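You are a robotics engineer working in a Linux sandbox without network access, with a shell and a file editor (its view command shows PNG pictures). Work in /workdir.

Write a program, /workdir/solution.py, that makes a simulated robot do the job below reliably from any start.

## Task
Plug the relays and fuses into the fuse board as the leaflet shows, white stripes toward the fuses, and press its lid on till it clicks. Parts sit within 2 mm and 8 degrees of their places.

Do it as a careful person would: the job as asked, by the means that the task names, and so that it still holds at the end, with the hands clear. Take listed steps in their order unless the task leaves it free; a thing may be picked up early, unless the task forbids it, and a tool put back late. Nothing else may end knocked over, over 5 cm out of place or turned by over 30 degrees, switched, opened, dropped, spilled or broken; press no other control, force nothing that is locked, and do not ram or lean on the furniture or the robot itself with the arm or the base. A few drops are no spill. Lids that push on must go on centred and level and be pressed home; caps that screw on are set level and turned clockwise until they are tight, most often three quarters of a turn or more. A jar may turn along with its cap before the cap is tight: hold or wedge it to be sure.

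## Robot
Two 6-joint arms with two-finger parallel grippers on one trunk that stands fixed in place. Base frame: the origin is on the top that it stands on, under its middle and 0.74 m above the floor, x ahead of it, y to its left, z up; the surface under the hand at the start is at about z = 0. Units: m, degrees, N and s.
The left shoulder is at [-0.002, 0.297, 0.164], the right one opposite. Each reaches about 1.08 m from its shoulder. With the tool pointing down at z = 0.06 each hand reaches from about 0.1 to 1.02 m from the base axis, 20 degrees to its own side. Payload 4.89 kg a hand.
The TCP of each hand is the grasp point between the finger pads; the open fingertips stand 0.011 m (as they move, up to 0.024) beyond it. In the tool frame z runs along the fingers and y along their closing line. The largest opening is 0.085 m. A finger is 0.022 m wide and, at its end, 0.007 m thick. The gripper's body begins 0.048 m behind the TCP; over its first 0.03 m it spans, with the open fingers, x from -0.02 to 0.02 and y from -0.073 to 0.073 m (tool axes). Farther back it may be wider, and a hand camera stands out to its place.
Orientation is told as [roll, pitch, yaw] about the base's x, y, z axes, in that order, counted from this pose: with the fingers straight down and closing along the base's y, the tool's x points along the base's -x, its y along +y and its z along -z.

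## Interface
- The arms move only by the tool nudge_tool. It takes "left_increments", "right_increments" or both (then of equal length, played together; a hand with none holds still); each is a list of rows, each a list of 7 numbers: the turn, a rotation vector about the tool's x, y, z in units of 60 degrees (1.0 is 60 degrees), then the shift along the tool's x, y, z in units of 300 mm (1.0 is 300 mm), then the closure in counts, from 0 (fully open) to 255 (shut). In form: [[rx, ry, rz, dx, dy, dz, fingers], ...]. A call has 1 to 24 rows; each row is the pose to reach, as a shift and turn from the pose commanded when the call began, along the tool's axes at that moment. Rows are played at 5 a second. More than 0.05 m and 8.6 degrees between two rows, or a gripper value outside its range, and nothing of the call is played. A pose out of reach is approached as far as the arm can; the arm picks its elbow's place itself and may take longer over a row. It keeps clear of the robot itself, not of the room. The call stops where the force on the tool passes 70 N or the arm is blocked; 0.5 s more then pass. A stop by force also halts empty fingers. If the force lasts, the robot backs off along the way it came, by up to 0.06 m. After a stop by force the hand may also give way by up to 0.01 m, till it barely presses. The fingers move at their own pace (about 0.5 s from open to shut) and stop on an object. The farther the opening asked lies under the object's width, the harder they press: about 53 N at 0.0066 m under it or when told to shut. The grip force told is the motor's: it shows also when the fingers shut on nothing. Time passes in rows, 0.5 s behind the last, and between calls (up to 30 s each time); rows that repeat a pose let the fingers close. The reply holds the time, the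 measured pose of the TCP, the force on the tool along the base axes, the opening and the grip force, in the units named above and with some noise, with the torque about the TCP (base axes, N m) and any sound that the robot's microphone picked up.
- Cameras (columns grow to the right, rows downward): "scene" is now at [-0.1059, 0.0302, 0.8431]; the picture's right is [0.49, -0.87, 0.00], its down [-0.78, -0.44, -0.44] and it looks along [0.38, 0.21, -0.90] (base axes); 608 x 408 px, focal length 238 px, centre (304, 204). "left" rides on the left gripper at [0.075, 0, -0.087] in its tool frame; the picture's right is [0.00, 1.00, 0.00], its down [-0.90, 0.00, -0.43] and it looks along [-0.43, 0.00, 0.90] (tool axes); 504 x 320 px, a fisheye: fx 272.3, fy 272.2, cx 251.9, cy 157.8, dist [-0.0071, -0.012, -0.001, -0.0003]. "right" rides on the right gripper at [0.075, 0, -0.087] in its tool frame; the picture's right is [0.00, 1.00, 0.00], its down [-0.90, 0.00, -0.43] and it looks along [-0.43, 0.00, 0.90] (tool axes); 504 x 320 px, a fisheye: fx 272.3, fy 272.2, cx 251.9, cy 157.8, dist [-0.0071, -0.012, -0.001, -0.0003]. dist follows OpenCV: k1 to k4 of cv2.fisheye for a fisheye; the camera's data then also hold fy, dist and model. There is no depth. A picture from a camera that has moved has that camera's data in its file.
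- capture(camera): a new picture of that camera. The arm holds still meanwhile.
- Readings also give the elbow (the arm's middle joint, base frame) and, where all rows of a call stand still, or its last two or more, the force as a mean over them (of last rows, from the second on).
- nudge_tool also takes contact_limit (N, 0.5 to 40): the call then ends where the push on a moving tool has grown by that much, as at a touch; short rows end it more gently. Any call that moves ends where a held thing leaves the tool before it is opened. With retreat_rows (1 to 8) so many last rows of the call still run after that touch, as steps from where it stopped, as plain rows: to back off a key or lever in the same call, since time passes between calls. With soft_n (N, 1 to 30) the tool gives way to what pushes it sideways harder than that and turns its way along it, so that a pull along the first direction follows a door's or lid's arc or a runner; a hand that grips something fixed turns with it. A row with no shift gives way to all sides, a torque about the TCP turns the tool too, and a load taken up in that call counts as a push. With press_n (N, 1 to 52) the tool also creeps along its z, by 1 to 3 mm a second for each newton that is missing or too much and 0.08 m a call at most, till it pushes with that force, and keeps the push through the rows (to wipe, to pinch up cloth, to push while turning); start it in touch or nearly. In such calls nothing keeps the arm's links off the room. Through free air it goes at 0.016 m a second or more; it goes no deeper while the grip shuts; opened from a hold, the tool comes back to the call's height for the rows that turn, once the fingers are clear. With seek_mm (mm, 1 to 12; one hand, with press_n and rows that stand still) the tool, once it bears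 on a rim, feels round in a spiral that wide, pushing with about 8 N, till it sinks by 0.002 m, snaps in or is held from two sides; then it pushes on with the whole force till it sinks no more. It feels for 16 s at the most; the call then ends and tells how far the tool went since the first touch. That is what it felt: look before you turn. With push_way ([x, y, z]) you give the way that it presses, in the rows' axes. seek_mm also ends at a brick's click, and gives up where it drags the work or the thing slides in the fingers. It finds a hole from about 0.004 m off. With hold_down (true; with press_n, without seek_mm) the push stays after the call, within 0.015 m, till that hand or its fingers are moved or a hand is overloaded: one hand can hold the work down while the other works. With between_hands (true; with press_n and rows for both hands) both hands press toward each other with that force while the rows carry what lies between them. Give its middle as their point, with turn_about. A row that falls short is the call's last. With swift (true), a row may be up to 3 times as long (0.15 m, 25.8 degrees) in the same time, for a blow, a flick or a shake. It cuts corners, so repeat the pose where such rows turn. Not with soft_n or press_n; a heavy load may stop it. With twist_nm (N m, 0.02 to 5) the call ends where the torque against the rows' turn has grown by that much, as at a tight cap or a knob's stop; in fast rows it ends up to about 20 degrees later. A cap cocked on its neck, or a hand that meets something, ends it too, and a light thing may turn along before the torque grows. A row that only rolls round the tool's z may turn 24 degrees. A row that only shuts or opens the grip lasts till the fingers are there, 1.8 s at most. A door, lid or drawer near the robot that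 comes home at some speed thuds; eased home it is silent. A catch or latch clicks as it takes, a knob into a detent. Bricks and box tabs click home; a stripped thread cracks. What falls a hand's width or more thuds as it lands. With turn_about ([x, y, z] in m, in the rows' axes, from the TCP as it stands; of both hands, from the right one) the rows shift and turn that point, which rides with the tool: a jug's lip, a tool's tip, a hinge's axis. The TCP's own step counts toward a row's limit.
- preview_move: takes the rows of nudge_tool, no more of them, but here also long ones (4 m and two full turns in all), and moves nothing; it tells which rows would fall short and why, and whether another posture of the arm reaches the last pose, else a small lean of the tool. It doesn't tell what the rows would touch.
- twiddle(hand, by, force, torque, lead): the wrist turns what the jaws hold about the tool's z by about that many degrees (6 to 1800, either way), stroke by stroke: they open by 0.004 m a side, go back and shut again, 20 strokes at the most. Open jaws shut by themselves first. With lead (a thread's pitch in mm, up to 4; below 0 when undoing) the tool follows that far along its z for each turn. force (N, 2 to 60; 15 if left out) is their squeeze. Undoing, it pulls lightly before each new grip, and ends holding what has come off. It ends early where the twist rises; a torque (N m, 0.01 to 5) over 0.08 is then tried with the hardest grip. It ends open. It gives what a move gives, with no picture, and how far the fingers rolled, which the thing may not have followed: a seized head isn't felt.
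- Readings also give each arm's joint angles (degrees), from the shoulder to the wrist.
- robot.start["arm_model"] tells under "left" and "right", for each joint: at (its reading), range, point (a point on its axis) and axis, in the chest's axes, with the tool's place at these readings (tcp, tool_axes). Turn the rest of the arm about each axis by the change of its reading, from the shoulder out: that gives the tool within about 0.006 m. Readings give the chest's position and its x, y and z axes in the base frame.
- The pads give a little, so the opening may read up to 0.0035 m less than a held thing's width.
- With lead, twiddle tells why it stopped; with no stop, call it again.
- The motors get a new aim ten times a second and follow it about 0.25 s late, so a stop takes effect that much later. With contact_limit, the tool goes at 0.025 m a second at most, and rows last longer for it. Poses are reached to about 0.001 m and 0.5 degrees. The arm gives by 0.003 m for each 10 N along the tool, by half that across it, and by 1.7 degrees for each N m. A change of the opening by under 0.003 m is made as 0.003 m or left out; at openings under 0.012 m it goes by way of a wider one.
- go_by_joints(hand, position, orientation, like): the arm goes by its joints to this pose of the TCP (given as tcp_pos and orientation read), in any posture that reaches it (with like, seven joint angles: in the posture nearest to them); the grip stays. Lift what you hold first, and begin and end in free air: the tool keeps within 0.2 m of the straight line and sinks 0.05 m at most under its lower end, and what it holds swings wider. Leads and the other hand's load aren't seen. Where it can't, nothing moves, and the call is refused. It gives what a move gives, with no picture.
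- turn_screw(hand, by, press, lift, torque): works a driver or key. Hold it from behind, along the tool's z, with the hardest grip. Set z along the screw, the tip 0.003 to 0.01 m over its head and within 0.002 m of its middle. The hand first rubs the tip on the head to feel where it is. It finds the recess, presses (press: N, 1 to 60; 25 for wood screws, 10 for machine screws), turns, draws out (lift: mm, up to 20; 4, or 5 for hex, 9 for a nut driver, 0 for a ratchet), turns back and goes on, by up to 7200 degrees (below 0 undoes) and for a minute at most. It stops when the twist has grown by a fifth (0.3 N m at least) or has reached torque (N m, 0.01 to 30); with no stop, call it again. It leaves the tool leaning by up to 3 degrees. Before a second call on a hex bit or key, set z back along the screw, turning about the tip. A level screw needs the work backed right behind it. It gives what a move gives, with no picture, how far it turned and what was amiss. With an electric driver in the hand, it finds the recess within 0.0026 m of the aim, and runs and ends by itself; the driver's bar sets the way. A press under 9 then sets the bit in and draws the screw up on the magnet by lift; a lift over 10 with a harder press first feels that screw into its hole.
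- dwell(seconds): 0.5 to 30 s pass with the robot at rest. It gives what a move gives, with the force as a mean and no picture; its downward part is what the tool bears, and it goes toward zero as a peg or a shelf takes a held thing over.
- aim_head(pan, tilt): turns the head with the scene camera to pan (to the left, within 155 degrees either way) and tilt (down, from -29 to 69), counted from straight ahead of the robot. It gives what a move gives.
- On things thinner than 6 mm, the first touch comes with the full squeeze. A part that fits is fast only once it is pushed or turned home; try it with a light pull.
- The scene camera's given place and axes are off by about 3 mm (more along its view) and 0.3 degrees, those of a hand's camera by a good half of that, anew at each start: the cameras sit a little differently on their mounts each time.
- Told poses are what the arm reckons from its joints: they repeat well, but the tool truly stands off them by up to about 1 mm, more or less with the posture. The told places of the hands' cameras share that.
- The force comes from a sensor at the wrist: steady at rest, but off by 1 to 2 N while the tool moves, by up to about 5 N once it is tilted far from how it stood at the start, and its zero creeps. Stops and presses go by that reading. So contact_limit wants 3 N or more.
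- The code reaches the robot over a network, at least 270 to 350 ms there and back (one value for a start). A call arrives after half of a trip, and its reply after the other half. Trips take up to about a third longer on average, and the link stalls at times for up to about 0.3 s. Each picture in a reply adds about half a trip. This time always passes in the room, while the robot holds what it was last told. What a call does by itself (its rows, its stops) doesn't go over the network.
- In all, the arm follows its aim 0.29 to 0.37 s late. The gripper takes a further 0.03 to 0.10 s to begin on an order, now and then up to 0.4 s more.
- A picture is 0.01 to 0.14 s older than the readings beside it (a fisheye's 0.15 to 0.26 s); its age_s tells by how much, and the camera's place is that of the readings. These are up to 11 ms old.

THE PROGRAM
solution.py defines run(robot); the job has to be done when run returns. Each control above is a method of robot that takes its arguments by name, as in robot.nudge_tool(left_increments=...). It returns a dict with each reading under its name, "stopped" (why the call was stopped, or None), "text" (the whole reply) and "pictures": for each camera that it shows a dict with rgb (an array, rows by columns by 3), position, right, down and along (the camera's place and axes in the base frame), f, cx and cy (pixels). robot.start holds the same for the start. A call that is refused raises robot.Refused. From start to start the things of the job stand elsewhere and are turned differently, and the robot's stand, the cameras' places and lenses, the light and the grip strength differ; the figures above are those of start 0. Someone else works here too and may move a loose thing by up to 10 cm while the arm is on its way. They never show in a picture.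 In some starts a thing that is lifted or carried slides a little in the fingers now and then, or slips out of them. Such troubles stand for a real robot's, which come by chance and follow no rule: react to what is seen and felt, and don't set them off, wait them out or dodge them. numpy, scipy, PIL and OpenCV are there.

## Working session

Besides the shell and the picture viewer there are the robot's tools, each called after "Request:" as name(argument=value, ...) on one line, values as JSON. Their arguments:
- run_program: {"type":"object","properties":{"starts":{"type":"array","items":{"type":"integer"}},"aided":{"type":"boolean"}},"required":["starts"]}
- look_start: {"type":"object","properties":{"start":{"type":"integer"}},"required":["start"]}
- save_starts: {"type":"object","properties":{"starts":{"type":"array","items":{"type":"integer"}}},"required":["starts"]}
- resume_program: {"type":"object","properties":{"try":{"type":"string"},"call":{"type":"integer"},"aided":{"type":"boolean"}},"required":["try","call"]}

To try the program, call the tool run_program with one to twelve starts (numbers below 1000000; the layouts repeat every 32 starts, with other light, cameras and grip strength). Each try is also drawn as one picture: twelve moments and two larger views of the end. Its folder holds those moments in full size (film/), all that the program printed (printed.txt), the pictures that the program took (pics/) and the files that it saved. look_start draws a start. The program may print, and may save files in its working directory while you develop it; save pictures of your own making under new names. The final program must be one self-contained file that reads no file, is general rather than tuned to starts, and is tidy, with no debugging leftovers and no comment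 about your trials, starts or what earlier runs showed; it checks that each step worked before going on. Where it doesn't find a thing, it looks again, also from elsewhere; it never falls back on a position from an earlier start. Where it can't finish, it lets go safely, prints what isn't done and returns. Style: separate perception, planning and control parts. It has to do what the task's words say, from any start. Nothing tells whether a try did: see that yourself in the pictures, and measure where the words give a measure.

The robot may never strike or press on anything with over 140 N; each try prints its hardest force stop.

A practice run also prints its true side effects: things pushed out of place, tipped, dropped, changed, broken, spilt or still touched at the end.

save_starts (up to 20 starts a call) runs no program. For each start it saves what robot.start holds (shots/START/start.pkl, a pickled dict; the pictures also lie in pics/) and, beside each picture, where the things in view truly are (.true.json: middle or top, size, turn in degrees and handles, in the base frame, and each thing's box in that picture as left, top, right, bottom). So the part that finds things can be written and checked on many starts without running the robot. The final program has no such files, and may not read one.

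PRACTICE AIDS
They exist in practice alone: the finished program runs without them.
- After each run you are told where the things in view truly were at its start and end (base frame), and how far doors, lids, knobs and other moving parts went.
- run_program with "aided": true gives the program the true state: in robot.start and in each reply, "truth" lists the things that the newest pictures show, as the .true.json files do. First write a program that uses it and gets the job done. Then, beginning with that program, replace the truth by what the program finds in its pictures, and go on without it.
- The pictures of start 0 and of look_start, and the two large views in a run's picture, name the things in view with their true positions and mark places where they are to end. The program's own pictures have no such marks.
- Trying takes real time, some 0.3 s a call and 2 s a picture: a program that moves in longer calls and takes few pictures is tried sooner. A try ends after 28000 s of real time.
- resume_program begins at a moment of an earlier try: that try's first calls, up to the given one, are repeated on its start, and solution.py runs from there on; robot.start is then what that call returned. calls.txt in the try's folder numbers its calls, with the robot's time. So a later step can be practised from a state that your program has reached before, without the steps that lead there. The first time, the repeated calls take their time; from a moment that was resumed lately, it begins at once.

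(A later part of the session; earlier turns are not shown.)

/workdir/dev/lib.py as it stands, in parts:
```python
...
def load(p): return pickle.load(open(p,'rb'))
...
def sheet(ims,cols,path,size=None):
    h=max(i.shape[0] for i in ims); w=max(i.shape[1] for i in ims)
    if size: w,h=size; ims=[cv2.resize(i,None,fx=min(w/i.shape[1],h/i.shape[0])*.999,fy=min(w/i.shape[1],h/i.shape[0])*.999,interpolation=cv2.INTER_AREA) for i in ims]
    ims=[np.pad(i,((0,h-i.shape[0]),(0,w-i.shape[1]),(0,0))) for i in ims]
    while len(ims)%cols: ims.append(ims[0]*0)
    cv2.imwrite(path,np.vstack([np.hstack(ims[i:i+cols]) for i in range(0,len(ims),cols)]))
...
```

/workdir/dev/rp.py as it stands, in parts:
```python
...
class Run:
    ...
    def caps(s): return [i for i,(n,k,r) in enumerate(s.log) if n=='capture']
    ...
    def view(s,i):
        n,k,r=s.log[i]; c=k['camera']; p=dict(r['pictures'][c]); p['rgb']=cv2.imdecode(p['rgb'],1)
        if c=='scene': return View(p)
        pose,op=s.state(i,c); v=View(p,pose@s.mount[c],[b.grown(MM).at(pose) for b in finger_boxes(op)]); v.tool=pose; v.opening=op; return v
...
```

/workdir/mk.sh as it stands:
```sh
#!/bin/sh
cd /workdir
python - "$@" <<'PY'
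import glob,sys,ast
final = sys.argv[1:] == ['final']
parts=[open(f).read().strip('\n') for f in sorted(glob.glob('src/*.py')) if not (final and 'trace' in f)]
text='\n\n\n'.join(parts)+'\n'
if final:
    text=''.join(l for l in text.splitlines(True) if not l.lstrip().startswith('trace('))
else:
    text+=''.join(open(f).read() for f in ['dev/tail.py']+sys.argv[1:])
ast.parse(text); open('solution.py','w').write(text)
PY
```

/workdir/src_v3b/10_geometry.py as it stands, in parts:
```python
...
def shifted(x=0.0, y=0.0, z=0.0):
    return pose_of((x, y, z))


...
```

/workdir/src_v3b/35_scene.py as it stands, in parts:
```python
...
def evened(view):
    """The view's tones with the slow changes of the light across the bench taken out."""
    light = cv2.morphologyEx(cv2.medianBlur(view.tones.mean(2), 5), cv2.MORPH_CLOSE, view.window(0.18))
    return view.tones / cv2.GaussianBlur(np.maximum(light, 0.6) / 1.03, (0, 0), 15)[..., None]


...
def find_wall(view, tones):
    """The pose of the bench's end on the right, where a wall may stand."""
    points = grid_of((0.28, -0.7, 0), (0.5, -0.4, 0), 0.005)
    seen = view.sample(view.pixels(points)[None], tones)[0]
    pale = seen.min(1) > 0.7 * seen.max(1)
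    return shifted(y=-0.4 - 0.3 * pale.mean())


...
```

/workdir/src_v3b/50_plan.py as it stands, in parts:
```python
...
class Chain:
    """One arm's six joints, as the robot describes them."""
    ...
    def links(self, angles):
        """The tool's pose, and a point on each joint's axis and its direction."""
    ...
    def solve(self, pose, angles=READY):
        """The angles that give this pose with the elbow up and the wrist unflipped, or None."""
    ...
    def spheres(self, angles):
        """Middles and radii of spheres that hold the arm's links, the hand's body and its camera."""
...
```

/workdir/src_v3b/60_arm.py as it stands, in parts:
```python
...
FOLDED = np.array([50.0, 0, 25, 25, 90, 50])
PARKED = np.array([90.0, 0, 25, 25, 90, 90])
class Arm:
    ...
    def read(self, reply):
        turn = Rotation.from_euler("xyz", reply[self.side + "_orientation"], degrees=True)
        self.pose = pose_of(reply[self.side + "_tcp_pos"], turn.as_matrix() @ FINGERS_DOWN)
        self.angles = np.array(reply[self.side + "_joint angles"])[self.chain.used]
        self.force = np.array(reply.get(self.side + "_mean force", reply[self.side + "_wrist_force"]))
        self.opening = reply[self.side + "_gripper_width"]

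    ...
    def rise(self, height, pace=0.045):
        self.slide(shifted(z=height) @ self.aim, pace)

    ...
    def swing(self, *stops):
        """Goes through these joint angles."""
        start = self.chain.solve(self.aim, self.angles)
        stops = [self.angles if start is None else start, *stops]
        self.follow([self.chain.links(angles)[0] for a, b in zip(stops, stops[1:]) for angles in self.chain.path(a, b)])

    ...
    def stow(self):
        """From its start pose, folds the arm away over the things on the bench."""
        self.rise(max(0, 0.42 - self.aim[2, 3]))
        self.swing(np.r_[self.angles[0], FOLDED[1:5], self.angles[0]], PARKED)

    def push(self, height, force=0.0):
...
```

View /workdir/runs/027_start83/film.png

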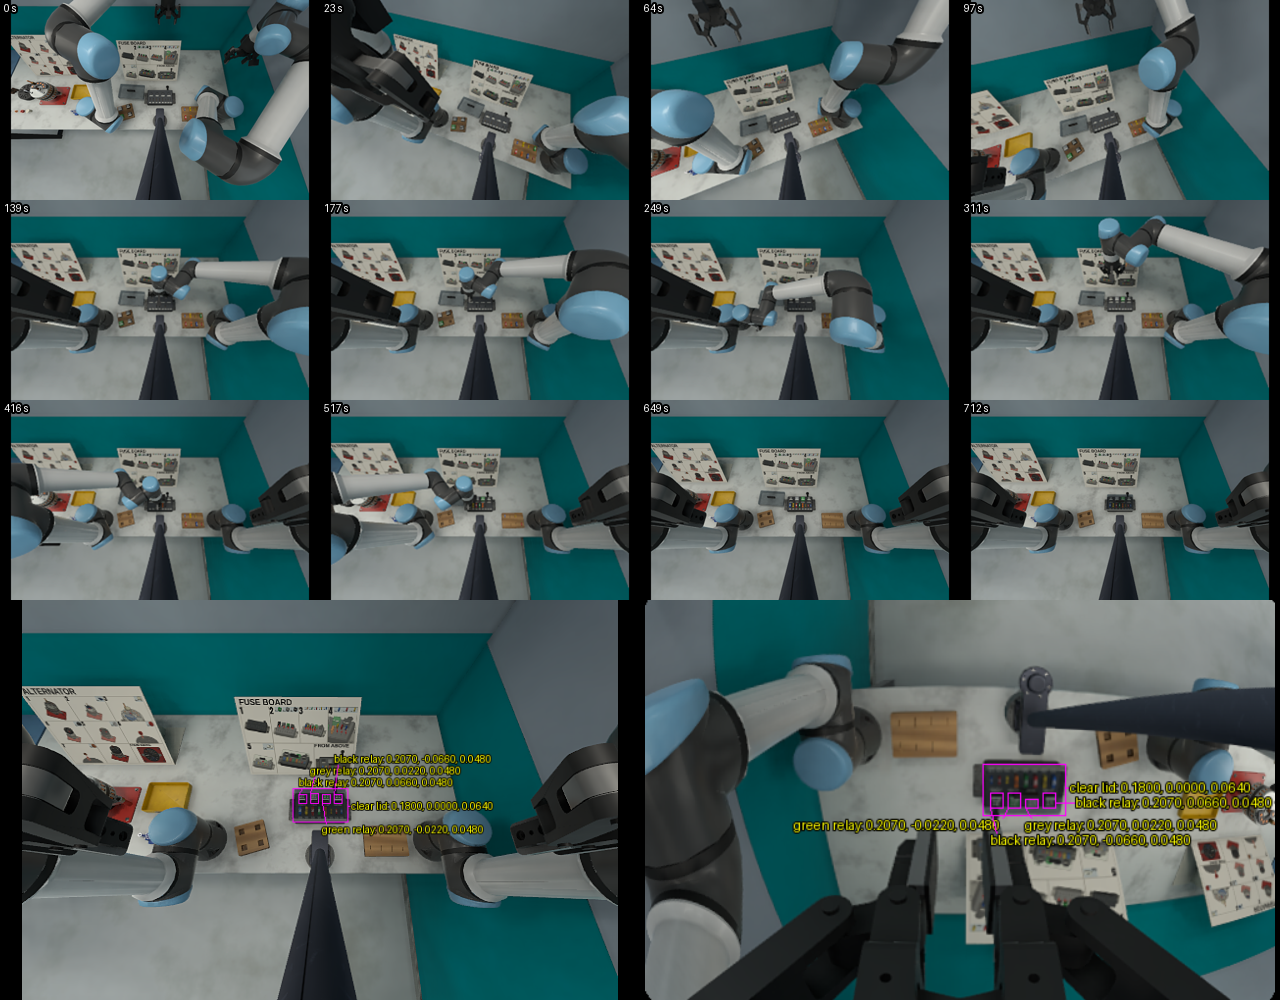

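```bash
cd /workdir && cat > dev/t25.py <<'EOF'
exec(open('/workdir/dev/rp.py').read())
rows={}
for d in sorted(glob.glob('/workdir/runs/019_*')+glob.glob('/workdir/runs/018_*')+glob.glob('/workdir/runs/02[2-7]_*')):
    n=int(d.split('start')[-1])
    r=Run.__new__(Run); r.dir=d; r.start,r.log=load(d+'/log.pkl')
    cs=[i for i in r.caps() if r.log[i][1]['camera']=='scene']
    v=r.view(cs[0]); wall=find_wall(v,evened(v))[1,3]
    out=[]
    for side in ('left','right'):
        ch=Chain(r.start,side); a=np.array(r.start[side+'_joint angles'])[ch.used]
        p=ch.links(a)[0]; up=ch.solve(shifted(z=max(0,0.42-p[2,3]))@p,a)
        stops=[a,up,np.r_[a[0],FOLDED[1:5],a[0]],PARKED]
        ext=[]
        for x,y in zip(stops,stops[1:]):
            e=[]
            for q in np.linspace(x,y,15):
                P,R=ch.spheres(q); e.append((np.abs(P[:,1])+R).max())
            ext.append(max(e))
        out.append((a.round(0),np.round(ext,3)))
    rows[n]=(wall,out,r.start)
pickle.dump({n:(w,{k:v for k,v in s.items() if k not in('pictures','truth')}) for n,(w,o,s) in rows.items()},open('/workdir/tmp/starts.pkl','wb'))
for n in sorted(rows,key=lambda n:(n%32,n)):
    w,o,_=rows[n]; print(n,n%32,round(w,3),'L',o[0][0][:3],o[0][1],'R',o[1][0][:3],o[1][1],'gap %.3f'%(-w-o[1][1].max()))
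EOF
python dev/t25.py
```

```text
32 0 -0.543 L [25. 17. 83.] [0.42  0.474 0.48 ] R [  0.  -4. 105.] [0.473 0.473 0.48 ] gap 0.063
64 0 -0.535 L [38.  4. 85.] [0.457 0.474 0.48 ] R [  0.  -4. 105.] [0.473 0.473 0.48 ] gap 0.055
96 0 -0.538 L [30.  8. 88.] [0.443 0.474 0.48 ] R [  0.  -4. 105.] [0.473 0.473 0.48 ] gap 0.058
33 1 -0.533 L [20. 11. 84.] [0.447 0.473 0.48 ] R [ -7. -15. 112.] [0.505 0.505 0.491] gap 0.028
65 1 -0.543 L [24. 16. 74.] [0.425 0.474 0.48 ] R [-13. -20. 120.] [0.527 0.526 0.507] gap 0.016
97 1 -0.541 L [24. 16. 70.] [0.425 0.474 0.48 ] R [ -9. -17. 106.] [0.511 0.511 0.495] gap 0.030
2 2 -0.582 L [30. 23. 66.] [0.392 0.474 0.48 ] R [-20. -25. 108.] [0.542 0.545 0.528] gap 0.037
34 2 -0.59 L [26. 18. 80.] [0.418 0.474 0.48 ] R [-17. -11. 113.] [0.563 0.56  0.519] gap 0.027
66 2 -0.589 L [26. 18. 74.] [0.415 0.474 0.48 ] R [-27. -30. 114.] [0.55  0.557 0.544] gap 0.032
98 2 -0.587 L [26. 17. 70.] [0.42  0.474 0.48 ] R [-18. -24. 118.] [0.538 0.538 0.52 ] gap 0.049
35 3 -0.538 L [18. 10. 85.] [0.451 0.474 0.48 ] R [-8. -4. 99.] [0.522 0.522 0.494] gap 0.016
67 3 -0.551 L [24. 16. 80.] [0.428 0.474 0.48 ] R [ -5. -14. 103.] [0.497 0.497 0.486] gap 0.054
99 3 -0.533 L [15.  6. 90.] [0.462 0.473 0.48 ] R [ -8.  -7. 108.] [0.521 0.52  0.495] gap 0.012
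36 4 -0.543 L [32. 12. 87.] [0.427 0.474 0.48 ] R [-15. -37. 123.] [0.506 0.514 0.513] gap 0.029
68 4 -0.541 L [26. 18. 82.] [0.415 0.474 0.48 ] R [-12. -20. 111.] [0.523 0.523 0.505] gap 0.018
100 4 -0.538 L [24. 16. 80.] [0.423 0.474 0.48 ] R [-12. -20. 107.] [0.524 0.524 0.506] gap 0.014
37 5 -0.528 L [25. 17. 82.] [0.421 0.474 0.48 ] R [-15. -37. 119.] [0.506 0.514 0.513] gap 0.014
69 5 -0.533 L [23. 14. 80.] [0.433 0.474 0.48 ] R [ -9. -16. 117.] [0.513 0.512 0.496] gap 0.020
101 5 -0.538 L [22. 13. 80.] [0.44  0.474 0.48 ] R [-16. -23. 115.] [0.535 0.535 0.517] gap 0.003
6 6 -0.596 L [32. 25. 66.] [0.381 0.474 0.48 ] R [-28. -31. 117.] [0.552 0.559 0.548] gap 0.037
38 6 -0.58 L [39. 20. 75.] [0.382 0.475 0.48 ] R [-27. -25. 119.] [0.57  0.571 0.546] gap 0.009
70 6 -0.587 L [32. 25. 64.] [0.38  0.474 0.48 ] R [-21. -26. 109.] [0.543 0.547 0.53 ] gap 0.040
39 7 -0.533 L [ 8.  8. 80.] [0.464 0.473 0.48 ] R [ 8. -2. 96.] [0.475 0.474 0.48 ] gap 0.053
71 7 -0.538 L [13.  3. 85.] [0.468 0.473 0.48 ] R [ -8.  -7. 108.] [0.516 0.515 0.493] gap 0.022
40 8 -0.546 L [26. 18. 67.] [0.415 0.474 0.48 ] R [-16. -38. 129.] [0.508 0.516 0.515] gap 0.030
72 8 -0.543 L [26. 19. 67.] [0.413 0.474 0.48 ] R [-12. -20. 107.] [0.523 0.523 0.505] gap 0.020
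41 9 -0.543 L [29.  7. 89.] [0.447 0.474 0.48 ] R [ -6. -13. 116.] [0.501 0.5   0.488] gap 0.042
73 9 -0.534 L [24.  1. 87.] [0.47  0.474 0.48 ] R [-11. -34. 123.] [0.501 0.506 0.503] gap 0.028
10 10 -0.545 L [31. 10. 88.] [0.434 0.474 0.48 ] R [-15. -37. 121.] [0.506 0.514 0.514] gap 0.031
42 10 -0.538 L [31. 23. 66.] [0.389 0.474 0.48 ] R [-18. -40. 127.] [0.509 0.523 0.523] gap 0.015
74 10 -0.542 L [26. 18. 69.] [0.414 0.474 0.48 ] R [-18. -24. 107.] [0.538 0.54  0.522] gap 0.002
11 11 -0.533 L [25. 16. 75.] [0.423 0.474 0.48 ] R [-10. -32. 112.] [0.499 0.503 0.5  ] gap 0.030
43 11 -0.543 L [23. 15. 86.] [0.43  0.474 0.48 ] R [-15. -22. 110.] [0.531 0.532 0.513] gap 0.011
75 11 -0.539 L [21. 12. 83.] [0.44  0.473 0.48 ] R [-12. -10. 108.] [0.538 0.537 0.506] gap 0.001
12 12 -0.543 L [13.  4. 89.] [0.467 0.473 0.48 ] R [  2.  -7. 105.] [0.475 0.475 0.48 ] gap 0.063
44 12 -0.538 L [16.  6. 88.] [0.46  0.473 0.48 ] R [ -7. -16. 107.] [0.506 0.506 0.492] gap 0.032
76 12 -0.548 L [12.  2. 94.] [0.47  0.473 0.48 ] R [ -1.   2. 101.] [0.48  0.479 0.48 ] gap 0.068
13 13 -0.538 L [17.  9. 94.] [0.456 0.473 0.48 ] R [ -1. -10. 109.] [0.479 0.478 0.48 ] gap 0.058
45 13 -0.548 L [14.  5. 89.] [0.464 0.473 0.48 ] R [ -6. -14. 116.] [0.504 0.503 0.49 ] gap 0.044
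77 13 -0.543 L [18.  9. 81.] [0.454 0.474 0.48 ] R [ -1.  -9. 111.] [0.478 0.477 0.48 ] gap 0.063
46 14 -0.533 L [19. 11. 91.] [0.446 0.473 0.48 ] R [-9.  2. 88.] [0.534 0.534 0.497] gap -0.001
78 14 -0.533 L [20. 11. 85.] [0.445 0.473 0.48 ] R [ -2. -10. 111.] [0.482 0.482 0.48 ] gap 0.051
15 15 -0.548 L [39.  5. 83.] [0.452 0.475 0.48 ] R [-13. -36. 121.] [0.504 0.51  0.509] gap 0.038
47 15 -0.538 L [40.  8. 92.] [0.438 0.475 0.48 ] R [ -4. -45. 119.] [0.477 0.483 0.483] gap 0.055
79 15 -0.548 L [24. 16. 75.] [0.425 0.474 0.48 ] R [-13. -20. 111.] [0.526 0.526 0.508] gap 0.022
48 16 -0.539 L [30.  9. 89.] [0.439 0.474 0.48 ] R [-11. -34. 125.] [0.501 0.505 0.503] gap 0.034
80 16 -0.538 L [22. 13. 81.] [0.439 0.474 0.48 ] R [-11. -18. 117.] [0.52  0.519 0.502] gap 0.018
17 17 -0.572 L [40.  7. 84.] [0.442 0.475 0.48 ] R [-22. -18. 106.] [0.568 0.568 0.533] gap 0.004
49 17 -0.586 L [37.  3. 86.] [0.462 0.475 0.48 ] R [-29. -32. 116.] [0.552 0.56  0.549] gap 0.026
81 17 -0.589 L [24. 16. 72.] [0.428 0.474 0.48 ] R [-14. -22. 108.] [0.53  0.531 0.512] gap 0.058
18 18 -0.548 L [23. 15. 80.] [0.431 0.474 0.48 ] R [-16. -22. 122.] [0.537 0.536 0.517] gap 0.011
50 18 -0.538 L [32. 12. 86.] [0.429 0.474 0.48 ] R [-10. -33. 127.] [0.499 0.501 0.499] gap 0.037
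82 18 -0.538 L [33. 13. 84.] [0.421 0.474 0.48 ] R [-10. -33. 126.] [0.501 0.503 0.501] gap 0.035
19 19 -0.533 L [40.  7. 82.] [0.443 0.475 0.48 ] R [-20. -41. 123.] [0.509 0.527 0.527] gap 0.006
51 19 -0.552 L [42. 10. 88.] [0.427 0.475 0.48 ] R [-14. -37. 126.] [0.506 0.513 0.512] gap 0.039
83 19 -0.589 L [31. 24. 63.] [0.383 0.474 0.48 ] R [-32. -47. 119.] [0.503 0.557 0.557] gap 0.032
```

```bash
cd /workdir && grep -l -E "stops so far|hardest press" runs/0{18,19,22,23,24,25,26,27}_*/trace.txt; python - <<'EOF'
s=open('src/60_arm.py').read()
old='''        """From its start pose, folds the arm away over the things on the bench."""
        self.rise(max(0, 0.42 - self.aim[2, 3]))
        self.swing(np.r_[self.angles[0], FOLDED[1:5], self.angles[0]], PARKED)
'''
new='''        """Folds the arm away over the things on the bench. One that points outward is first turned straight ahead."""
        self.rise(max(0, 0.42 - self.aim[2, 3]))
        turn = max(self.angles[0], 0)
        self.swing(np.r_[turn, self.angles[1:5], turn], np.r_[turn, FOLDED[1:5], turn], PARKED)
'''
assert old in s
open('src/60_arm.py','w').write(s.replace(old,new))
EOF
cat > dev/t26.py <<'EOF'
exec(open('/workdir/dev/rp.py').read())
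rows=load('/workdir/tmp/starts.pkl'); worst=[]
for n,(w,st) in rows.items():
    for side in ('left','right'):
        ch=Chain(st,side); a=np.array(st[side+'_joint angles'])[ch.used]
        p=ch.links(a)[0]; up=ch.solve(shifted(z=max(0,0.42-p[2,3]))@p,a); t=max(up[0],0)
        stops=[a,up,np.r_[t,up[1:5],t],np.r_[t,FOLDED[1:5],t],PARKED]
        e=[];back=[];mast=[]
        for x,y in zip(stops,stops[1:]):
            for q in np.linspace(x,y,15):
                P,R=ch.spheres(q); e.append((np.abs(P[:,1])+R).max()); back.append((P[:,0]-R).min())
        worst.append((round(max(e)-max(e[0],0.481),4),round(e[0],3),round(min(back)-back[0],3),n,side,a[3:].round(0).tolist()))
print(sorted(worst)[-5:]); print(sorted(worst,key=lambda w:w[2])[:3]); print({tuple(np.sign(w[-1][:2])) for w in worst}, np.ptp([w[-1] for w in worst],axis=0))
r=Run.__new__(Run); r.dir='/workdir/runs/027_start82'; r.start,r.log=load(r.dir+'/log.pkl')
ims=[]
for i in [j for j in r.caps() if 290<j<321]:
    n,k,rep=r.log[i]; print(i,k,[(t['centre'],t['yaw'],t['tilt']) for t in rep['truth'] if 'lid' in t['name']])
    ims.append(cv2.imdecode(rep['pictures'][k['camera']]['rgb'],1)[...,::-1].copy())
sheet(ims,3,'/workdir/tmp/a.png',size=(504,330))
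EOF
python dev/t26.py
```

```text
runs/027_start83/trace.txt
[(np.float64(0.0019), np.float64(0.506), np.float64(0.0), 40, 'right', [91.0, 90.0, -16.0]), (np.float64(0.0019), np.float64(0.525), np.float64(-0.039), 65, 'right', [100.0, 90.0, -13.0]), (np.float64(0.0025), np.float64(0.534), np.float64(-0.023), 18, 'right', [100.0, 90.0, -16.0]), (np.float64(0.0025), np.float64(0.56), np.float64(-0.103), 34, 'right', [102.0, 90.0, -17.0]), (np.float64(0.0028), np.float64(0.567), np.float64(-0.021), 38, 'right', [94.0, 90.0, -27.0])]
[(np.float64(0.0002), np.float64(0.534), np.float64(-0.188), 46, 'right', [89.0, 90.0, -9.0]), (np.float64(-0.0009), np.float64(0.479), np.float64(-0.179), 76, 'right', [103.0, 90.0, -1.0]), (np.float64(-0.0012), np.float64(0.464), np.float64(-0.156), 39, 'left', [88.0, 90.0, 8.0])]
{(np.float64(1.0), np.float64(1.0))} [31.  0. 74.]
291 {'camera': 'right'} [([0.255, 0.217, 0.032], -95.0, 0)]
301 {'camera': 'scene'} [([0.245, 0.215, 0.034], -91.0, 1)]
306 {'camera': 'right'} [([0.245, 0.215, 0.034], -91.0, 1)]
309 {'camera': 'right'} [([0.245, 0.215, 0.034], -91.0, 1)]
312 {'camera': 'right'} [([0.245, 0.215, 0.034], -91.0, 1)]
315 {'camera': 'right'} [([0.245, 0.215, 0.034], -91.0, 1)]
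319 {'camera': 'right'} [([0.245, 0.215, 0.034], -91.0, 1)]
```

View /workdir/tmp/a.png

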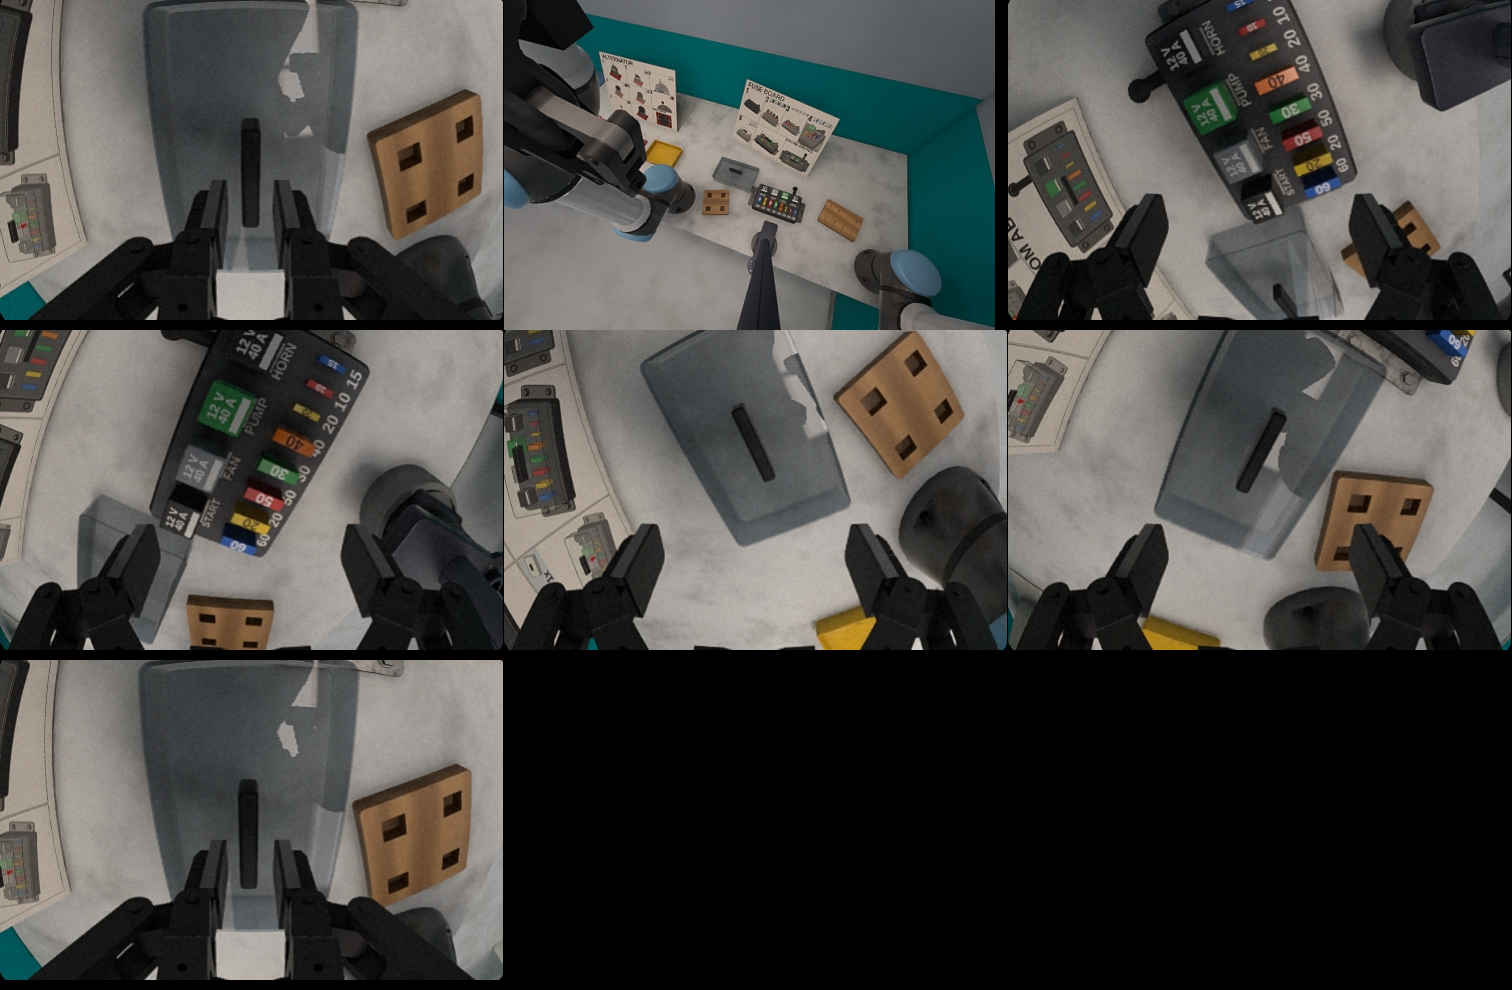

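```bash
cd /workdir && ./mk.sh
```

```text
(no output)
```

Request:
run_program(starts=[83,102,103,104,105,106,107,108,109,110,111,112], aided=true)

```text
start 83: the program ran to its end; ended at 620 s after 333 calls; force stops 0; side effects: none; picture: runs/028_start83/film.png
truly, at the start (base frame, m): large yellow fuse middle [0.087, -0.219, 0.022], turned -90.0 degrees; large red fuse middle [0.027, -0.182, 0.022], turned -90.0 degrees; large orange fuse middle [0.027, -0.22, 0.022], turned -90.0 degrees; black relay middle [0.049, 0.214, 0.026], turned -73.0 degrees; grey relay middle [0.089, 0.289, 0.026], turned -73.0 degrees; green relay middle [0.031, 0.271, 0.026], turned -73.0 degrees; black relay middle [0.106, 0.231, 0.026], turned -73.0 degrees; clear lid middle [0.222, 0.215, 0.032], turned -94.0 degrees; fuse board leaflet middle [0.427, 0.074, 0.133], turned -90.0 degrees; fuse block middle [0.057, -0.238, 0.009], turned -90.0 degrees
truly, at the end (base frame, m): large blue fuse middle [0.157, 0.072, 0.045], turned -90.0 degrees; large yellow fuse middle [0.157, 0.049, 0.045], turned -90.0 degrees; large red fuse middle [0.157, 0.026, 0.045], turned -90.0 degrees; large green fuse middle [0.157, 0.003, 0.044], turned -90.0 degrees; large orange fuse middle [0.157, -0.02, 0.044], turned -90.0 degrees; small yellow fuse middle [0.157, -0.041, 0.043], turned -90.0 degrees; small red fuse middle [0.157, -0.06, 0.043], turned -90.0 degrees; small blue fuse middle [0.157, -0.079, 0.043], turned -90.0 degrees; black relay middle [0.207, 0.066, 0.048], turned -90.0 degrees; grey relay middle [0.207, 0.022, 0.048], turned -90.0 degrees; green relay middle [0.207, -0.022, 0.048], turned -90.0 degrees; black relay middle [0.207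, -0.066, 0.048], turned -90.0 degrees; clear lid middle [0.18, 0.0, 0.064], turned -90.0 degrees

start 102: the program ran to its end; ended at 595 s after 317 calls; force stops 0; side effects: none; picture: runs/028_start102/film.png
truly, at the start (base frame, m): black relay middle [0.008, 0.147, 0.026], turned -92.0 degrees; grey relay middle [0.07, 0.205, 0.026], turned -92.0 degrees; green relay middle [0.01, 0.207, 0.026], turned -92.0 degrees; black relay middle [0.068, 0.145, 0.026], turned -92.0 degrees; clear lid middle [0.238, 0.193, 0.032], turned -88.0 degrees; fuse board leaflet middle [0.433, -0.073, 0.133], turned -96.0 degrees
truly, at the end (base frame, m): large blue fuse middle [0.157, 0.022, 0.045], turned -90.0 degrees; large yellow fuse middle [0.157, -0.001, 0.045], turned -90.0 degrees; large red fuse middle [0.157, -0.024, 0.045], turned -90.0 degrees; large green fuse middle [0.157, -0.047, 0.045], turned -90.0 degrees; large orange fuse middle [0.157, -0.07, 0.045], turned -90.0 degrees; small yellow fuse middle [0.157, -0.091, 0.043], turned -90.0 degrees; small red fuse middle [0.157, -0.11, 0.043], turned -90.0 degrees; small blue fuse middle [0.157, -0.129, 0.043], turned -90.0 degrees; black relay middle [0.207, -0.116, 0.048], turned -90.0 degrees; grey relay middle [0.207, -0.028, 0.048], turned -90.0 degrees; green relay middle [0.207, -0.072, 0.048], turned -90.0 degrees; black relay middle [0.207, 0.016, 0.048], turned -90.0 degrees; clear lid middle [0.18, -0.05, 0.064], turned -90.0 degrees

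start 103: the program ran to its end; ended at 601 s after 312 calls; force stops 0; side effects: none; picture: runs/028_start103/film.png
truly, at the start (base frame, m): large blue fuse middle [0.052, -0.191, 0.022], turned -69.0 degrees; large yellow fuse middle [0.094, -0.134, 0.022], turned -69.0 degrees; large red fuse middle [0.025, -0.12, 0.022], turned -69.0 degrees; large green fuse middle [0.121, -0.205, 0.022], turned -69.0 degrees; large orange fuse middle [0.038, -0.155, 0.022], turned -69.0 degrees; small yellow fuse middle [0.108, -0.169, 0.021], turned -69.0 degrees; small red fuse middle [0.065, -0.226, 0.021], turned -69.0 degrees; small blue fuse middle [0.081, -0.098, 0.021], turned -69.0 degrees; black relay middle [0.076, 0.198, 0.026], turned -56.0 degrees; green relay middle [0.042, 0.248, 0.026], turned -56.0 degrees; black relay middle [0.126, 0.232, 0.026], turned -56.0 degrees; clear lid middle [0.257, 0.258, 0.032], turned -95.0 degrees; fuse board leaflet middle [0.494, -0.093, 0.133], turned -90.0 degrees
truly, at the end (base frame, m): large blue fuse middle [0.157, 0.072, 0.044], turned -90.0 degrees; large yellow fuse middle [0.157, 0.049, 0.045], turned -90.0 degrees; large red fuse middle [0.157, 0.026, 0.044], turned -90.0 degrees; large green fuse middle [0.157, 0.003, 0.045], turned -90.0 degrees; large orange fuse middle [0.157, -0.02, 0.045], turned -90.0 degrees; small yellow fuse middle [0.157, -0.041, 0.043], turned -90.0 degrees; small red fuse middle [0.157, -0.06, 0.043], turned -90.0 degrees; small blue fuse middle [0.157, -0.079, 0.043], turned -90.0 degrees; black relay middle [0.207, 0.066, 0.048], turned -90.0 degrees; grey relay middle [0.207, 0.022, 0.048], turned -90.0 degrees; green relay middle [0.207, -0.022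, 0.048], turned -90.0 degrees; black relay middle [0.207, -0.066, 0.048], turned -90.0 degrees; clear lid middle [0.18, 0.0, 0.064], turned -90.0 degrees

start 104: the program ran to its end; ended at 592 s after 303 calls; force stops 0; side effects: none; picture: runs/028_start104/film.png
truly, at the start (base frame, m): large blue fuse middle [0.173, -0.278, 0.022], turned -117.0 degrees; large yellow fuse middle [0.244, -0.271, 0.022], turned -117.0 degrees; large red fuse middle [0.207, -0.21, 0.022], turned -117.0 degrees; large green fuse middle [0.21, -0.339, 0.022], turned -117.0 degrees; large orange fuse middle [0.19, -0.244, 0.022], turned -117.0 degrees; small yellow fuse middle [0.227, -0.305, 0.021], turned -117.0 degrees; small red fuse middle [0.156, -0.312, 0.021], turned -117.0 degrees; small blue fuse middle [0.261, -0.237, 0.021], turned -117.0 degrees; black relay middle [0.044, 0.185, 0.026], turned -97.0 degrees; grey relay middle [0.112, 0.237, 0.026], turned -97.0 degrees; green relay middle [0.052, 0.245, 0.026], turned -97.0 degrees; black relay middle [0.104, 0.177, 0.026], turned -97.0 degrees; clear lid middle [0.298, 0.249, 0.032], turned -86.0 degrees; fuse board leaflet middle [0.426, -0.097, 0.133], turned -89.0 degrees; fuse block middle [0.208, -0.275, 0.009], turned -117.0 degrees
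truly, at the end (base frame, m): large blue fuse middle [0.157, 0.072, 0.045], turned -90.0 degrees; large yellow fuse middle [0.157, 0.049, 0.045], turned -90.0 degrees; large red fuse middle [0.157, 0.026, 0.044], turned -90.0 degrees; large green fuse middle [0.157, 0.003, 0.044], turned -90.0 degrees; large orange fuse middle [0.157, -0.02, 0.045], turned -90.0 degrees; small yellow fuse middle [0.157, -0.041, 0.043], turned -90.0 degrees; small red fuse middle [0.157, -0.06, 0.043], turned -90.0 degrees; small blue fuse middle [0.157, -0.079, 0.043], turned -90.0 degrees; black relay middle [0.207, 0.066, 0.048], turned -90.0 degrees; grey relay middle [0.207, 0.022, 0.048], turned -90.0 degrees; green relay middle [0.207, -0.022, 0.048], turned -90.0 degrees; black relay middle [0.207, -0.066, 0.048], turned -90.0 degrees; clear lid middle [0.18, 0.0, 0.064], turned -90.0 degrees

start 105: the program ran to its end; ended at 606 s after 315 calls; force stops 0; side effects: none; picture: runs/028_start105/film.png
truly, at the start (base frame, m): large blue fuse middle [0.183, -0.261, 0.022], turned -54.0 degrees; large yellow fuse middle [0.209, -0.195, 0.022], turned -54.0 degrees; large red fuse middle [0.138, -0.2, 0.022], turned -54.0 degrees; large green fuse middle [0.254, -0.256, 0.022], turned -54.0 degrees; large orange fuse middle [0.161, -0.23, 0.022], turned -54.0 degrees; small yellow fuse middle [0.231, -0.225, 0.021], turned -54.0 degrees; small red fuse middle [0.205, -0.292, 0.021], turned -54.0 degrees; small blue fuse middle [0.186, -0.164, 0.021], turned -54.0 degrees; black relay middle [0.017, 0.155, 0.026], turned -123.0 degrees; grey relay middle [0.1, 0.173, 0.026], turned -123.0 degrees; green relay middle [0.05, 0.205, 0.026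], turned -123.0 degrees; black relay middle [0.067, 0.122, 0.026], turned -123.0 degrees; clear lid middle [0.254, 0.271, 0.032], turned -76.0 degrees; fuse board leaflet middle [0.484, -0.011, 0.133], turned -87.0 degrees; fuse block middle [0.196, -0.228, 0.009], turned -54.0 degrees
truly, at the end (base frame, m): large blue fuse middle [0.157, 0.072, 0.044], turned -90.0 degrees; large yellow fuse middle [0.157, 0.049, 0.045], turned -90.0 degrees; large red fuse middle [0.157, 0.026, 0.044], turned -90.0 degrees; large green fuse middle [0.157, 0.003, 0.045], turned -90.0 degrees; large orange fuse middle [0.157, -0.02, 0.044], turned -90.0 degrees; small yellow fuse middle [0.157, -0.041, 0.043], turned -90.0 degrees; small red fuse middle [0.157, -0.06, 0.043], turned -90.0 degrees; small blue fuse middle [0.157, -0.079, 0.043], turned -90.0 degrees; black relay middle [0.207, 0.066, 0.048], turned -90.0 degrees; grey relay middle [0.207, 0.022, 0.048], turned -90.0 degrees; green relay middle [0.207, -0.022, 0.048], turned -90.0 degrees; black relay middle [0.207, -0.066, 0.048], turned -90.0 degrees; clear lid middle [0.18, 0.0, 0.064], turned -90.0 degrees

start 106: the program ran to its end; ended at 588 s after 314 calls; force stops 0; side effects: none; picture: runs/028_start106/film.png
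truly, at the start (base frame, m): large blue fuse middle [0.198, -0.309, 0.022], turned -95.0 degrees; large yellow fuse middle [0.261, -0.277, 0.022], turned -95.0 degrees; large red fuse middle [0.205, -0.233, 0.022], turned -95.0 degrees; large green fuse middle [0.254, -0.352, 0.022], turned -95.0 degrees; large orange fuse middle [0.201, -0.271, 0.022], turned -95.0 degrees; small yellow fuse middle [0.257, -0.314, 0.021], turned -95.0 degrees; small red fuse middle [0.194, -0.347, 0.021], turned -95.0 degrees; small blue fuse middle [0.264, -0.239, 0.021], turned -95.0 degrees; black relay middle [0.034, 0.135, 0.026], turned -114.0 degrees; grey relay middle [0.113, 0.166, 0.026], turned -114.0 degrees; green relay middle [0.058, 0.19, 0.026], turned -114.0 degrees; black relay middle [0.089, 0.111, 0.026], turned -114.0 degrees; clear lid middle [0.252, 0.271, 0.032], turned -101.0 degrees; fuse board leaflet middle [0.482, 0.018, 0.133], turned -98.0 degrees; fuse block middle [0.229, -0.293, 0.009], turned -95.0 degrees
truly, at the end (base frame, m): large blue fuse middle [0.157, 0.072, 0.045], turned -90.0 degrees; large yellow fuse middle [0.157, 0.049, 0.045], turned -90.0 degrees; large red fuse middle [0.157, 0.026, 0.045], turned -90.0 degrees; large green fuse middle [0.157, 0.003, 0.045], turned -90.0 degrees; large orange fuse middle [0.157, -0.02, 0.045], turned -90.0 degrees; small yellow fuse middle [0.157, -0.041, 0.043], turned -90.0 degrees; small red fuse middle [0.157, -0.06, 0.043], turned -90.0 degrees; small blue fuse middle [0.157, -0.079, 0.043], turned -90.0 degrees; black relay middle [0.207, 0.066, 0.048], turned -90.0 degrees; grey relay middle [0.207, 0.022, 0.048], turned -90.0 degrees; green relay middle [0.207, -0.022, 0.048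], turned -90.0 degrees; black relay middle [0.207, -0.066, 0.048], turned -90.0 degrees; clear lid middle [0.18, 0.0, 0.064], turned -90.0 degrees

start 107: the program ran to its end; ended at 613 s after 319 calls; force stops 0; side effects: none; picture: runs/028_start107/film.png
truly, at the start (base frame, m): large blue fuse middle [0.125, -0.259, 0.022], turned -124.0 degrees; large yellow fuse middle [0.196, -0.261, 0.022], turned -124.0 degrees; large red fuse middle [0.167, -0.196, 0.022], turned -124.0 degrees; large green fuse middle [0.153, -0.324, 0.022], turned -124.0 degrees; large orange fuse middle [0.146, -0.228, 0.022], turned -124.0 degrees; small yellow fuse middle [0.174, -0.293, 0.021], turned -124.0 degrees; small red fuse middle [0.103, -0.291, 0.021], turned -124.0 degrees; small blue fuse middle [0.217, -0.23, 0.021], turned -124.0 degrees; black relay middle [0.066, 0.214, 0.026], turned -94.0 degrees; grey relay middle [0.13, 0.269, 0.026], turned -94.0 degrees; green relay middle [0.07, 0.274, 0.026], turned -94.0 degrees; black relay middle [0.126, 0.21, 0.026], turned -94.0 degrees; clear lid middle [0.243, 0.259, 0.032], turned -89.0 degrees; fuse board leaflet middle [0.466, -0.046, 0.133], turned -83.0 degrees; fuse block middle [0.16, -0.26, 0.009], turned -124.0 degrees
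truly, at the end (base frame, m): large blue fuse middle [0.157, 0.072, 0.045], turned -90.0 degrees; large yellow fuse middle [0.157, 0.049, 0.045], turned -90.0 degrees; large red fuse middle [0.157, 0.026, 0.045], turned -90.0 degrees; large green fuse middle [0.157, 0.003, 0.045], turned -90.0 degrees; large orange fuse middle [0.157, -0.02, 0.044], turned -90.0 degrees; small yellow fuse middle [0.157, -0.041, 0.043], turned -90.0 degrees; small red fuse middle [0.157, -0.06, 0.043], turned -90.0 degrees; small blue fuse middle [0.157, -0.079, 0.043], turned -90.0 degrees; black relay middle [0.207, -0.066, 0.048], turned -90.0 degrees; grey relay middle [0.207, 0.022, 0.048], turned -90.0 degrees; green relay middle [0.207, -0.022, 0.048], turned -90.0 degrees; black relay middle [0.207, 0.066, 0.048], turned -90.0 degrees; clear lid middle [0.18, 0.0, 0.064], turned -90.0 degrees

start 108: the program ran to its end; ended at 585 s after 307 calls; force stops 0; side effects: none; picture: runs/028_start108/film.png
truly, at the start (base frame, m): large blue fuse middle [0.037, -0.192, 0.022], turned -93.0 degrees; large yellow fuse middle [0.099, -0.158, 0.022], turned -93.0 degrees; large red fuse middle [0.041, -0.116, 0.022], turned -93.0 degrees; large green fuse middle [0.095, -0.233, 0.022], turned -93.0 degrees; large orange fuse middle [0.039, -0.154, 0.022], turned -93.0 degrees; black relay middle [0.024, 0.205, 0.026], turned -76.0 degrees; green relay middle [0.01, 0.264, 0.026], turned -76.0 degrees; black relay middle [0.082, 0.22, 0.026], turned -76.0 degrees; clear lid middle [0.27, 0.274, 0.032], turned -58.0 degrees; fuse board leaflet middle [0.39, -0.08, 0.133], turned -82.0 degrees
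truly, at the end (base frame, m): large blue fuse middle [0.157, 0.072, 0.044], turned -90.0 degrees; large yellow fuse middle [0.157, 0.049, 0.045], turned -90.0 degrees; large red fuse middle [0.157, 0.026, 0.044], turned -90.0 degrees; large green fuse middle [0.157, 0.003, 0.044], turned -90.0 degrees; large orange fuse middle [0.157, -0.02, 0.044], turned -90.0 degrees; small yellow fuse middle [0.157, -0.041, 0.043], turned -90.0 degrees; small red fuse middle [0.157, -0.06, 0.043], turned -90.0 degrees; small blue fuse middle [0.157, -0.079, 0.043], turned -90.0 degrees; black relay middle [0.207, 0.066, 0.048], turned -90.0 degrees; grey relay middle [0.207, 0.022, 0.048], turned -90.0 degrees; green relay middle [0.207, -0.022, 0.048], turned -90.0 degrees; black relay middle [0.207, -0.066, 0.048], turned -90.0 degrees; clear lid middle [0.18, 0.0, 0.064], turned -90.0 degrees

start 109: the program ran to its end; ended at 577 s after 310 calls; force stops 0; side effects: none; picture: runs/028_start109/film.png
truly, at the start (base frame, m): large blue fuse middle [0.054, -0.199, 0.022], turned -62.0 degrees; large yellow fuse middle [0.089, -0.138, 0.022], turned -62.0 degrees; large red fuse middle [0.019, -0.132, 0.022], turned -62.0 degrees; large green fuse middle [0.125, -0.205, 0.022], turned -62.0 degrees; large orange fuse middle [0.036, -0.166, 0.022], turned -62.0 degrees; small yellow fuse middle [0.107, -0.171, 0.021], turned -62.0 degrees; black relay middle [0.069, 0.154, 0.026], turned -92.0 degrees; grey relay middle [0.131, 0.212, 0.026], turned -92.0 degrees; green relay middle [0.071, 0.214, 0.026], turned -92.0 degrees; black relay middle [0.129, 0.152, 0.026], turned -92.0 degrees; clear lid middle [0.25, 0.258, 0.032], turned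 -85.0 degrees; fuse board leaflet middle [0.462, -0.125, 0.133], turned -70.0 degrees
truly, at the end (base frame, m): large blue fuse middle [0.157, 0.072, 0.044], turned -90.0 degrees; large yellow fuse middle [0.157, 0.049, 0.045], turned -90.0 degrees; large red fuse middle [0.157, 0.026, 0.044], turned -90.0 degrees; large green fuse middle [0.157, 0.003, 0.044], turned -90.0 degrees; large orange fuse middle [0.157, -0.02, 0.045], turned -90.0 degrees; small yellow fuse middle [0.157, -0.041, 0.043], turned -90.0 degrees; small red fuse middle [0.157, -0.06, 0.043], turned -90.0 degrees; small blue fuse middle [0.157, -0.079, 0.043], turned -90.0 degrees; black relay middle [0.207, 0.066, 0.048], turned -90.0 degrees; grey relay middle [0.207, 0.022, 0.048], turned -90.0 degrees; green relay middle [0.207, -0.022, 0.048], turned -90.0 degrees; black relay middle [0.207, -0.066, 0.048], turned -90.0 degrees; clear lid middle [0.18, 0.0, 0.064], turned -90.0 degrees

start 110: the program ran to its end; ended at 576 s after 309 calls; force stops 0; side effects: none; picture: runs/028_start110/film.png
truly, at the start (base frame, m): large blue fuse middle [0.041, -0.192, 0.022], turned -123.0 degrees; large yellow fuse middle [0.112, -0.192, 0.022], turned -123.0 degrees; large red fuse middle [0.082, -0.128, 0.022], turned -123.0 degrees; large green fuse middle [0.071, -0.256, 0.022], turned -123.0 degrees; large orange fuse middle [0.061, -0.16, 0.022], turned -123.0 degrees; small yellow fuse middle [0.091, -0.224, 0.021], turned -123.0 degrees; small blue fuse middle [0.132, -0.16, 0.021], turned -123.0 degrees; black relay middle [0.062, 0.211, 0.026], turned -87.0 degrees; grey relay middle [0.119, 0.274, 0.026], turned -87.0 degrees; black relay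 middle [0.122, 0.214, 0.026], turned -87.0 degrees; clear lid middle [0.263, 0.232, 0.032], turned -83.0 degrees; fuse board leaflet middle [0.481, 0.005, 0.133], turned -82.0 degrees
truly, at the end (base frame, m): large blue fuse middle [0.157, 0.072, 0.044], turned -90.0 degrees; large yellow fuse middle [0.157, 0.049, 0.044], turned -90.0 degrees; large red fuse middle [0.157, 0.026, 0.045], turned -90.0 degrees; large green fuse middle [0.157, 0.003, 0.044], turned -90.0 degrees; large orange fuse middle [0.157, -0.02, 0.045], turned -90.0 degrees; small yellow fuse middle [0.157, -0.041, 0.043], turned -90.0 degrees; small red fuse middle [0.157, -0.06, 0.043], turned -90.0 degrees; small blue fuse middle [0.157, -0.079, 0.043], turned -90.0 degrees; black relay middle [0.207, 0.066, 0.048], turned -90.0 degrees; grey relay middle [0.207, 0.022, 0.048], turned -90.0 degrees; green relay middle [0.207, -0.022, 0.048], turned -90.0 degrees; black relay middle [0.207, -0.066, 0.048], turned -90.0 degrees; clear lid middle [0.18, 0.0, 0.064], turned -90.0 degrees

start 111: the program ran to its end; ended at 587 s after 316 calls; force stops 0; side effects: none; picture: runs/028_start111/film.png
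truly, at the start (base frame, m): large yellow fuse middle [0.156, -0.231, 0.022], turned -100.0 degrees; large red fuse middle [0.104, -0.183, 0.022], turned -100.0 degrees; large green fuse middle [0.143, -0.305, 0.022], turned -100.0 degrees; large orange fuse middle [0.097, -0.22, 0.022], turned -100.0 degrees; small yellow fuse middle [0.149, -0.268, 0.021], turned -100.0 degrees; small blue fuse middle [0.163, -0.193, 0.021], turned -100.0 degrees; black relay middle [0.04, 0.128, 0.026], turned -84.0 degrees; grey relay middle [0.093, 0.194, 0.026], turned -84.0 degrees; green relay middle [0.033, 0.188, 0.026], turned -84.0 degrees; black relay middle [0.099, 0.134, 0.026], turned -84.0 degrees; clear lid middle [0.313, 0.267, 0.032], turned -107.0 degrees; fuse board leaflet middle [0.398, -0.088, 0.133], turned -104.0 degrees; fuse block middle [0.123, -0.244, 0.009], turned -100.0 degrees
truly, at the end (base frame, m): large blue fuse middle [0.157, 0.072, 0.045], turned -90.0 degrees; large yellow fuse middle [0.157, 0.049, 0.045], turned -90.0 degrees; large red fuse middle [0.157, 0.026, 0.044], turned -90.0 degrees; large green fuse middle [0.157, 0.003, 0.044], turned -90.0 degrees; large orange fuse middle [0.157, -0.02, 0.045], turned -90.0 degrees; small yellow fuse middle [0.157, -0.041, 0.043], turned -90.0 degrees; small red fuse middle [0.157, -0.06, 0.043], turned -90.0 degrees; small blue fuse middle [0.157, -0.079, 0.043], turned -90.0 degrees; black relay middle [0.207, 0.066, 0.048], turned -90.0 degrees; grey relay middle [0.207, 0.022, 0.048], turned -90.0 degrees; green relay middle [0.207, -0.022, 0.048], turned -90.0 degrees; black relay middle [0.207, -0.066, 0.048], turned -90.0 degrees; clear lid middle [0.18, 0.0, 0.064], turned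 -90.0 degrees

start 112: the program ran to its end; ended at 597 s after 310 calls; force stops 0; side effects: none; picture: runs/028_start112/film.png
truly, at the start (base frame, m): large blue fuse middle [0.054, -0.215, 0.022], turned -74.0 degrees; large yellow fuse middle [0.102, -0.162, 0.022], turned -74.0 degrees; large red fuse middle [0.034, -0.142, 0.022], turned -74.0 degrees; large green fuse middle [0.122, -0.236, 0.022], turned -74.0 degrees; large orange fuse middle [0.044, -0.179, 0.022], turned -74.0 degrees; small yellow fuse middle [0.112, -0.199, 0.021], turned -74.0 degrees; small blue fuse middle [0.091, -0.126, 0.021], turned -74.0 degrees; black relay middle [0.014, 0.174, 0.026], turned -103.0 degrees; grey relay middle [0.086, 0.219, 0.026], turned -103.0 degrees; green relay middle [0.027, 0.232, 0.026], turned -103.0 degrees; black relay middle [0.072, 0.161, 0.026], turned -103.0 degrees; clear lid middle [0.211, 0.245, 0.032], turned -96.0 degrees; fuse board leaflet middle [0.47, 0.132, 0.133], turned -93.0 degrees
truly, at the end (base frame, m): large blue fuse middle [0.157, 0.072, 0.044], turned -90.0 degrees; large yellow fuse middle [0.157, 0.049, 0.044], turned -90.0 degrees; large red fuse middle [0.157, 0.026, 0.044], turned -90.0 degrees; large green fuse middle [0.157, 0.003, 0.044], turned -90.0 degrees; large orange fuse middle [0.157, -0.02, 0.045], turned -90.0 degrees; small yellow fuse middle [0.157, -0.041, 0.043], turned -90.0 degrees; small red fuse middle [0.157, -0.06, 0.043], turned -90.0 degrees; small blue fuse middle [0.157, -0.079, 0.043], turned -90.0 degrees; black relay middle [0.207, 0.066, 0.048], turned -90.0 degrees; grey relay middle [0.207, 0.022, 0.048], turned -90.0 degrees; green relay middle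 [0.207, -0.022, 0.048], turned -90.0 degrees; black relay middle [0.207, -0.066, 0.048], turned -90.0 degrees; clear lid middle [0.18, 0.0, 0.064], turned -90.0 degrees
```

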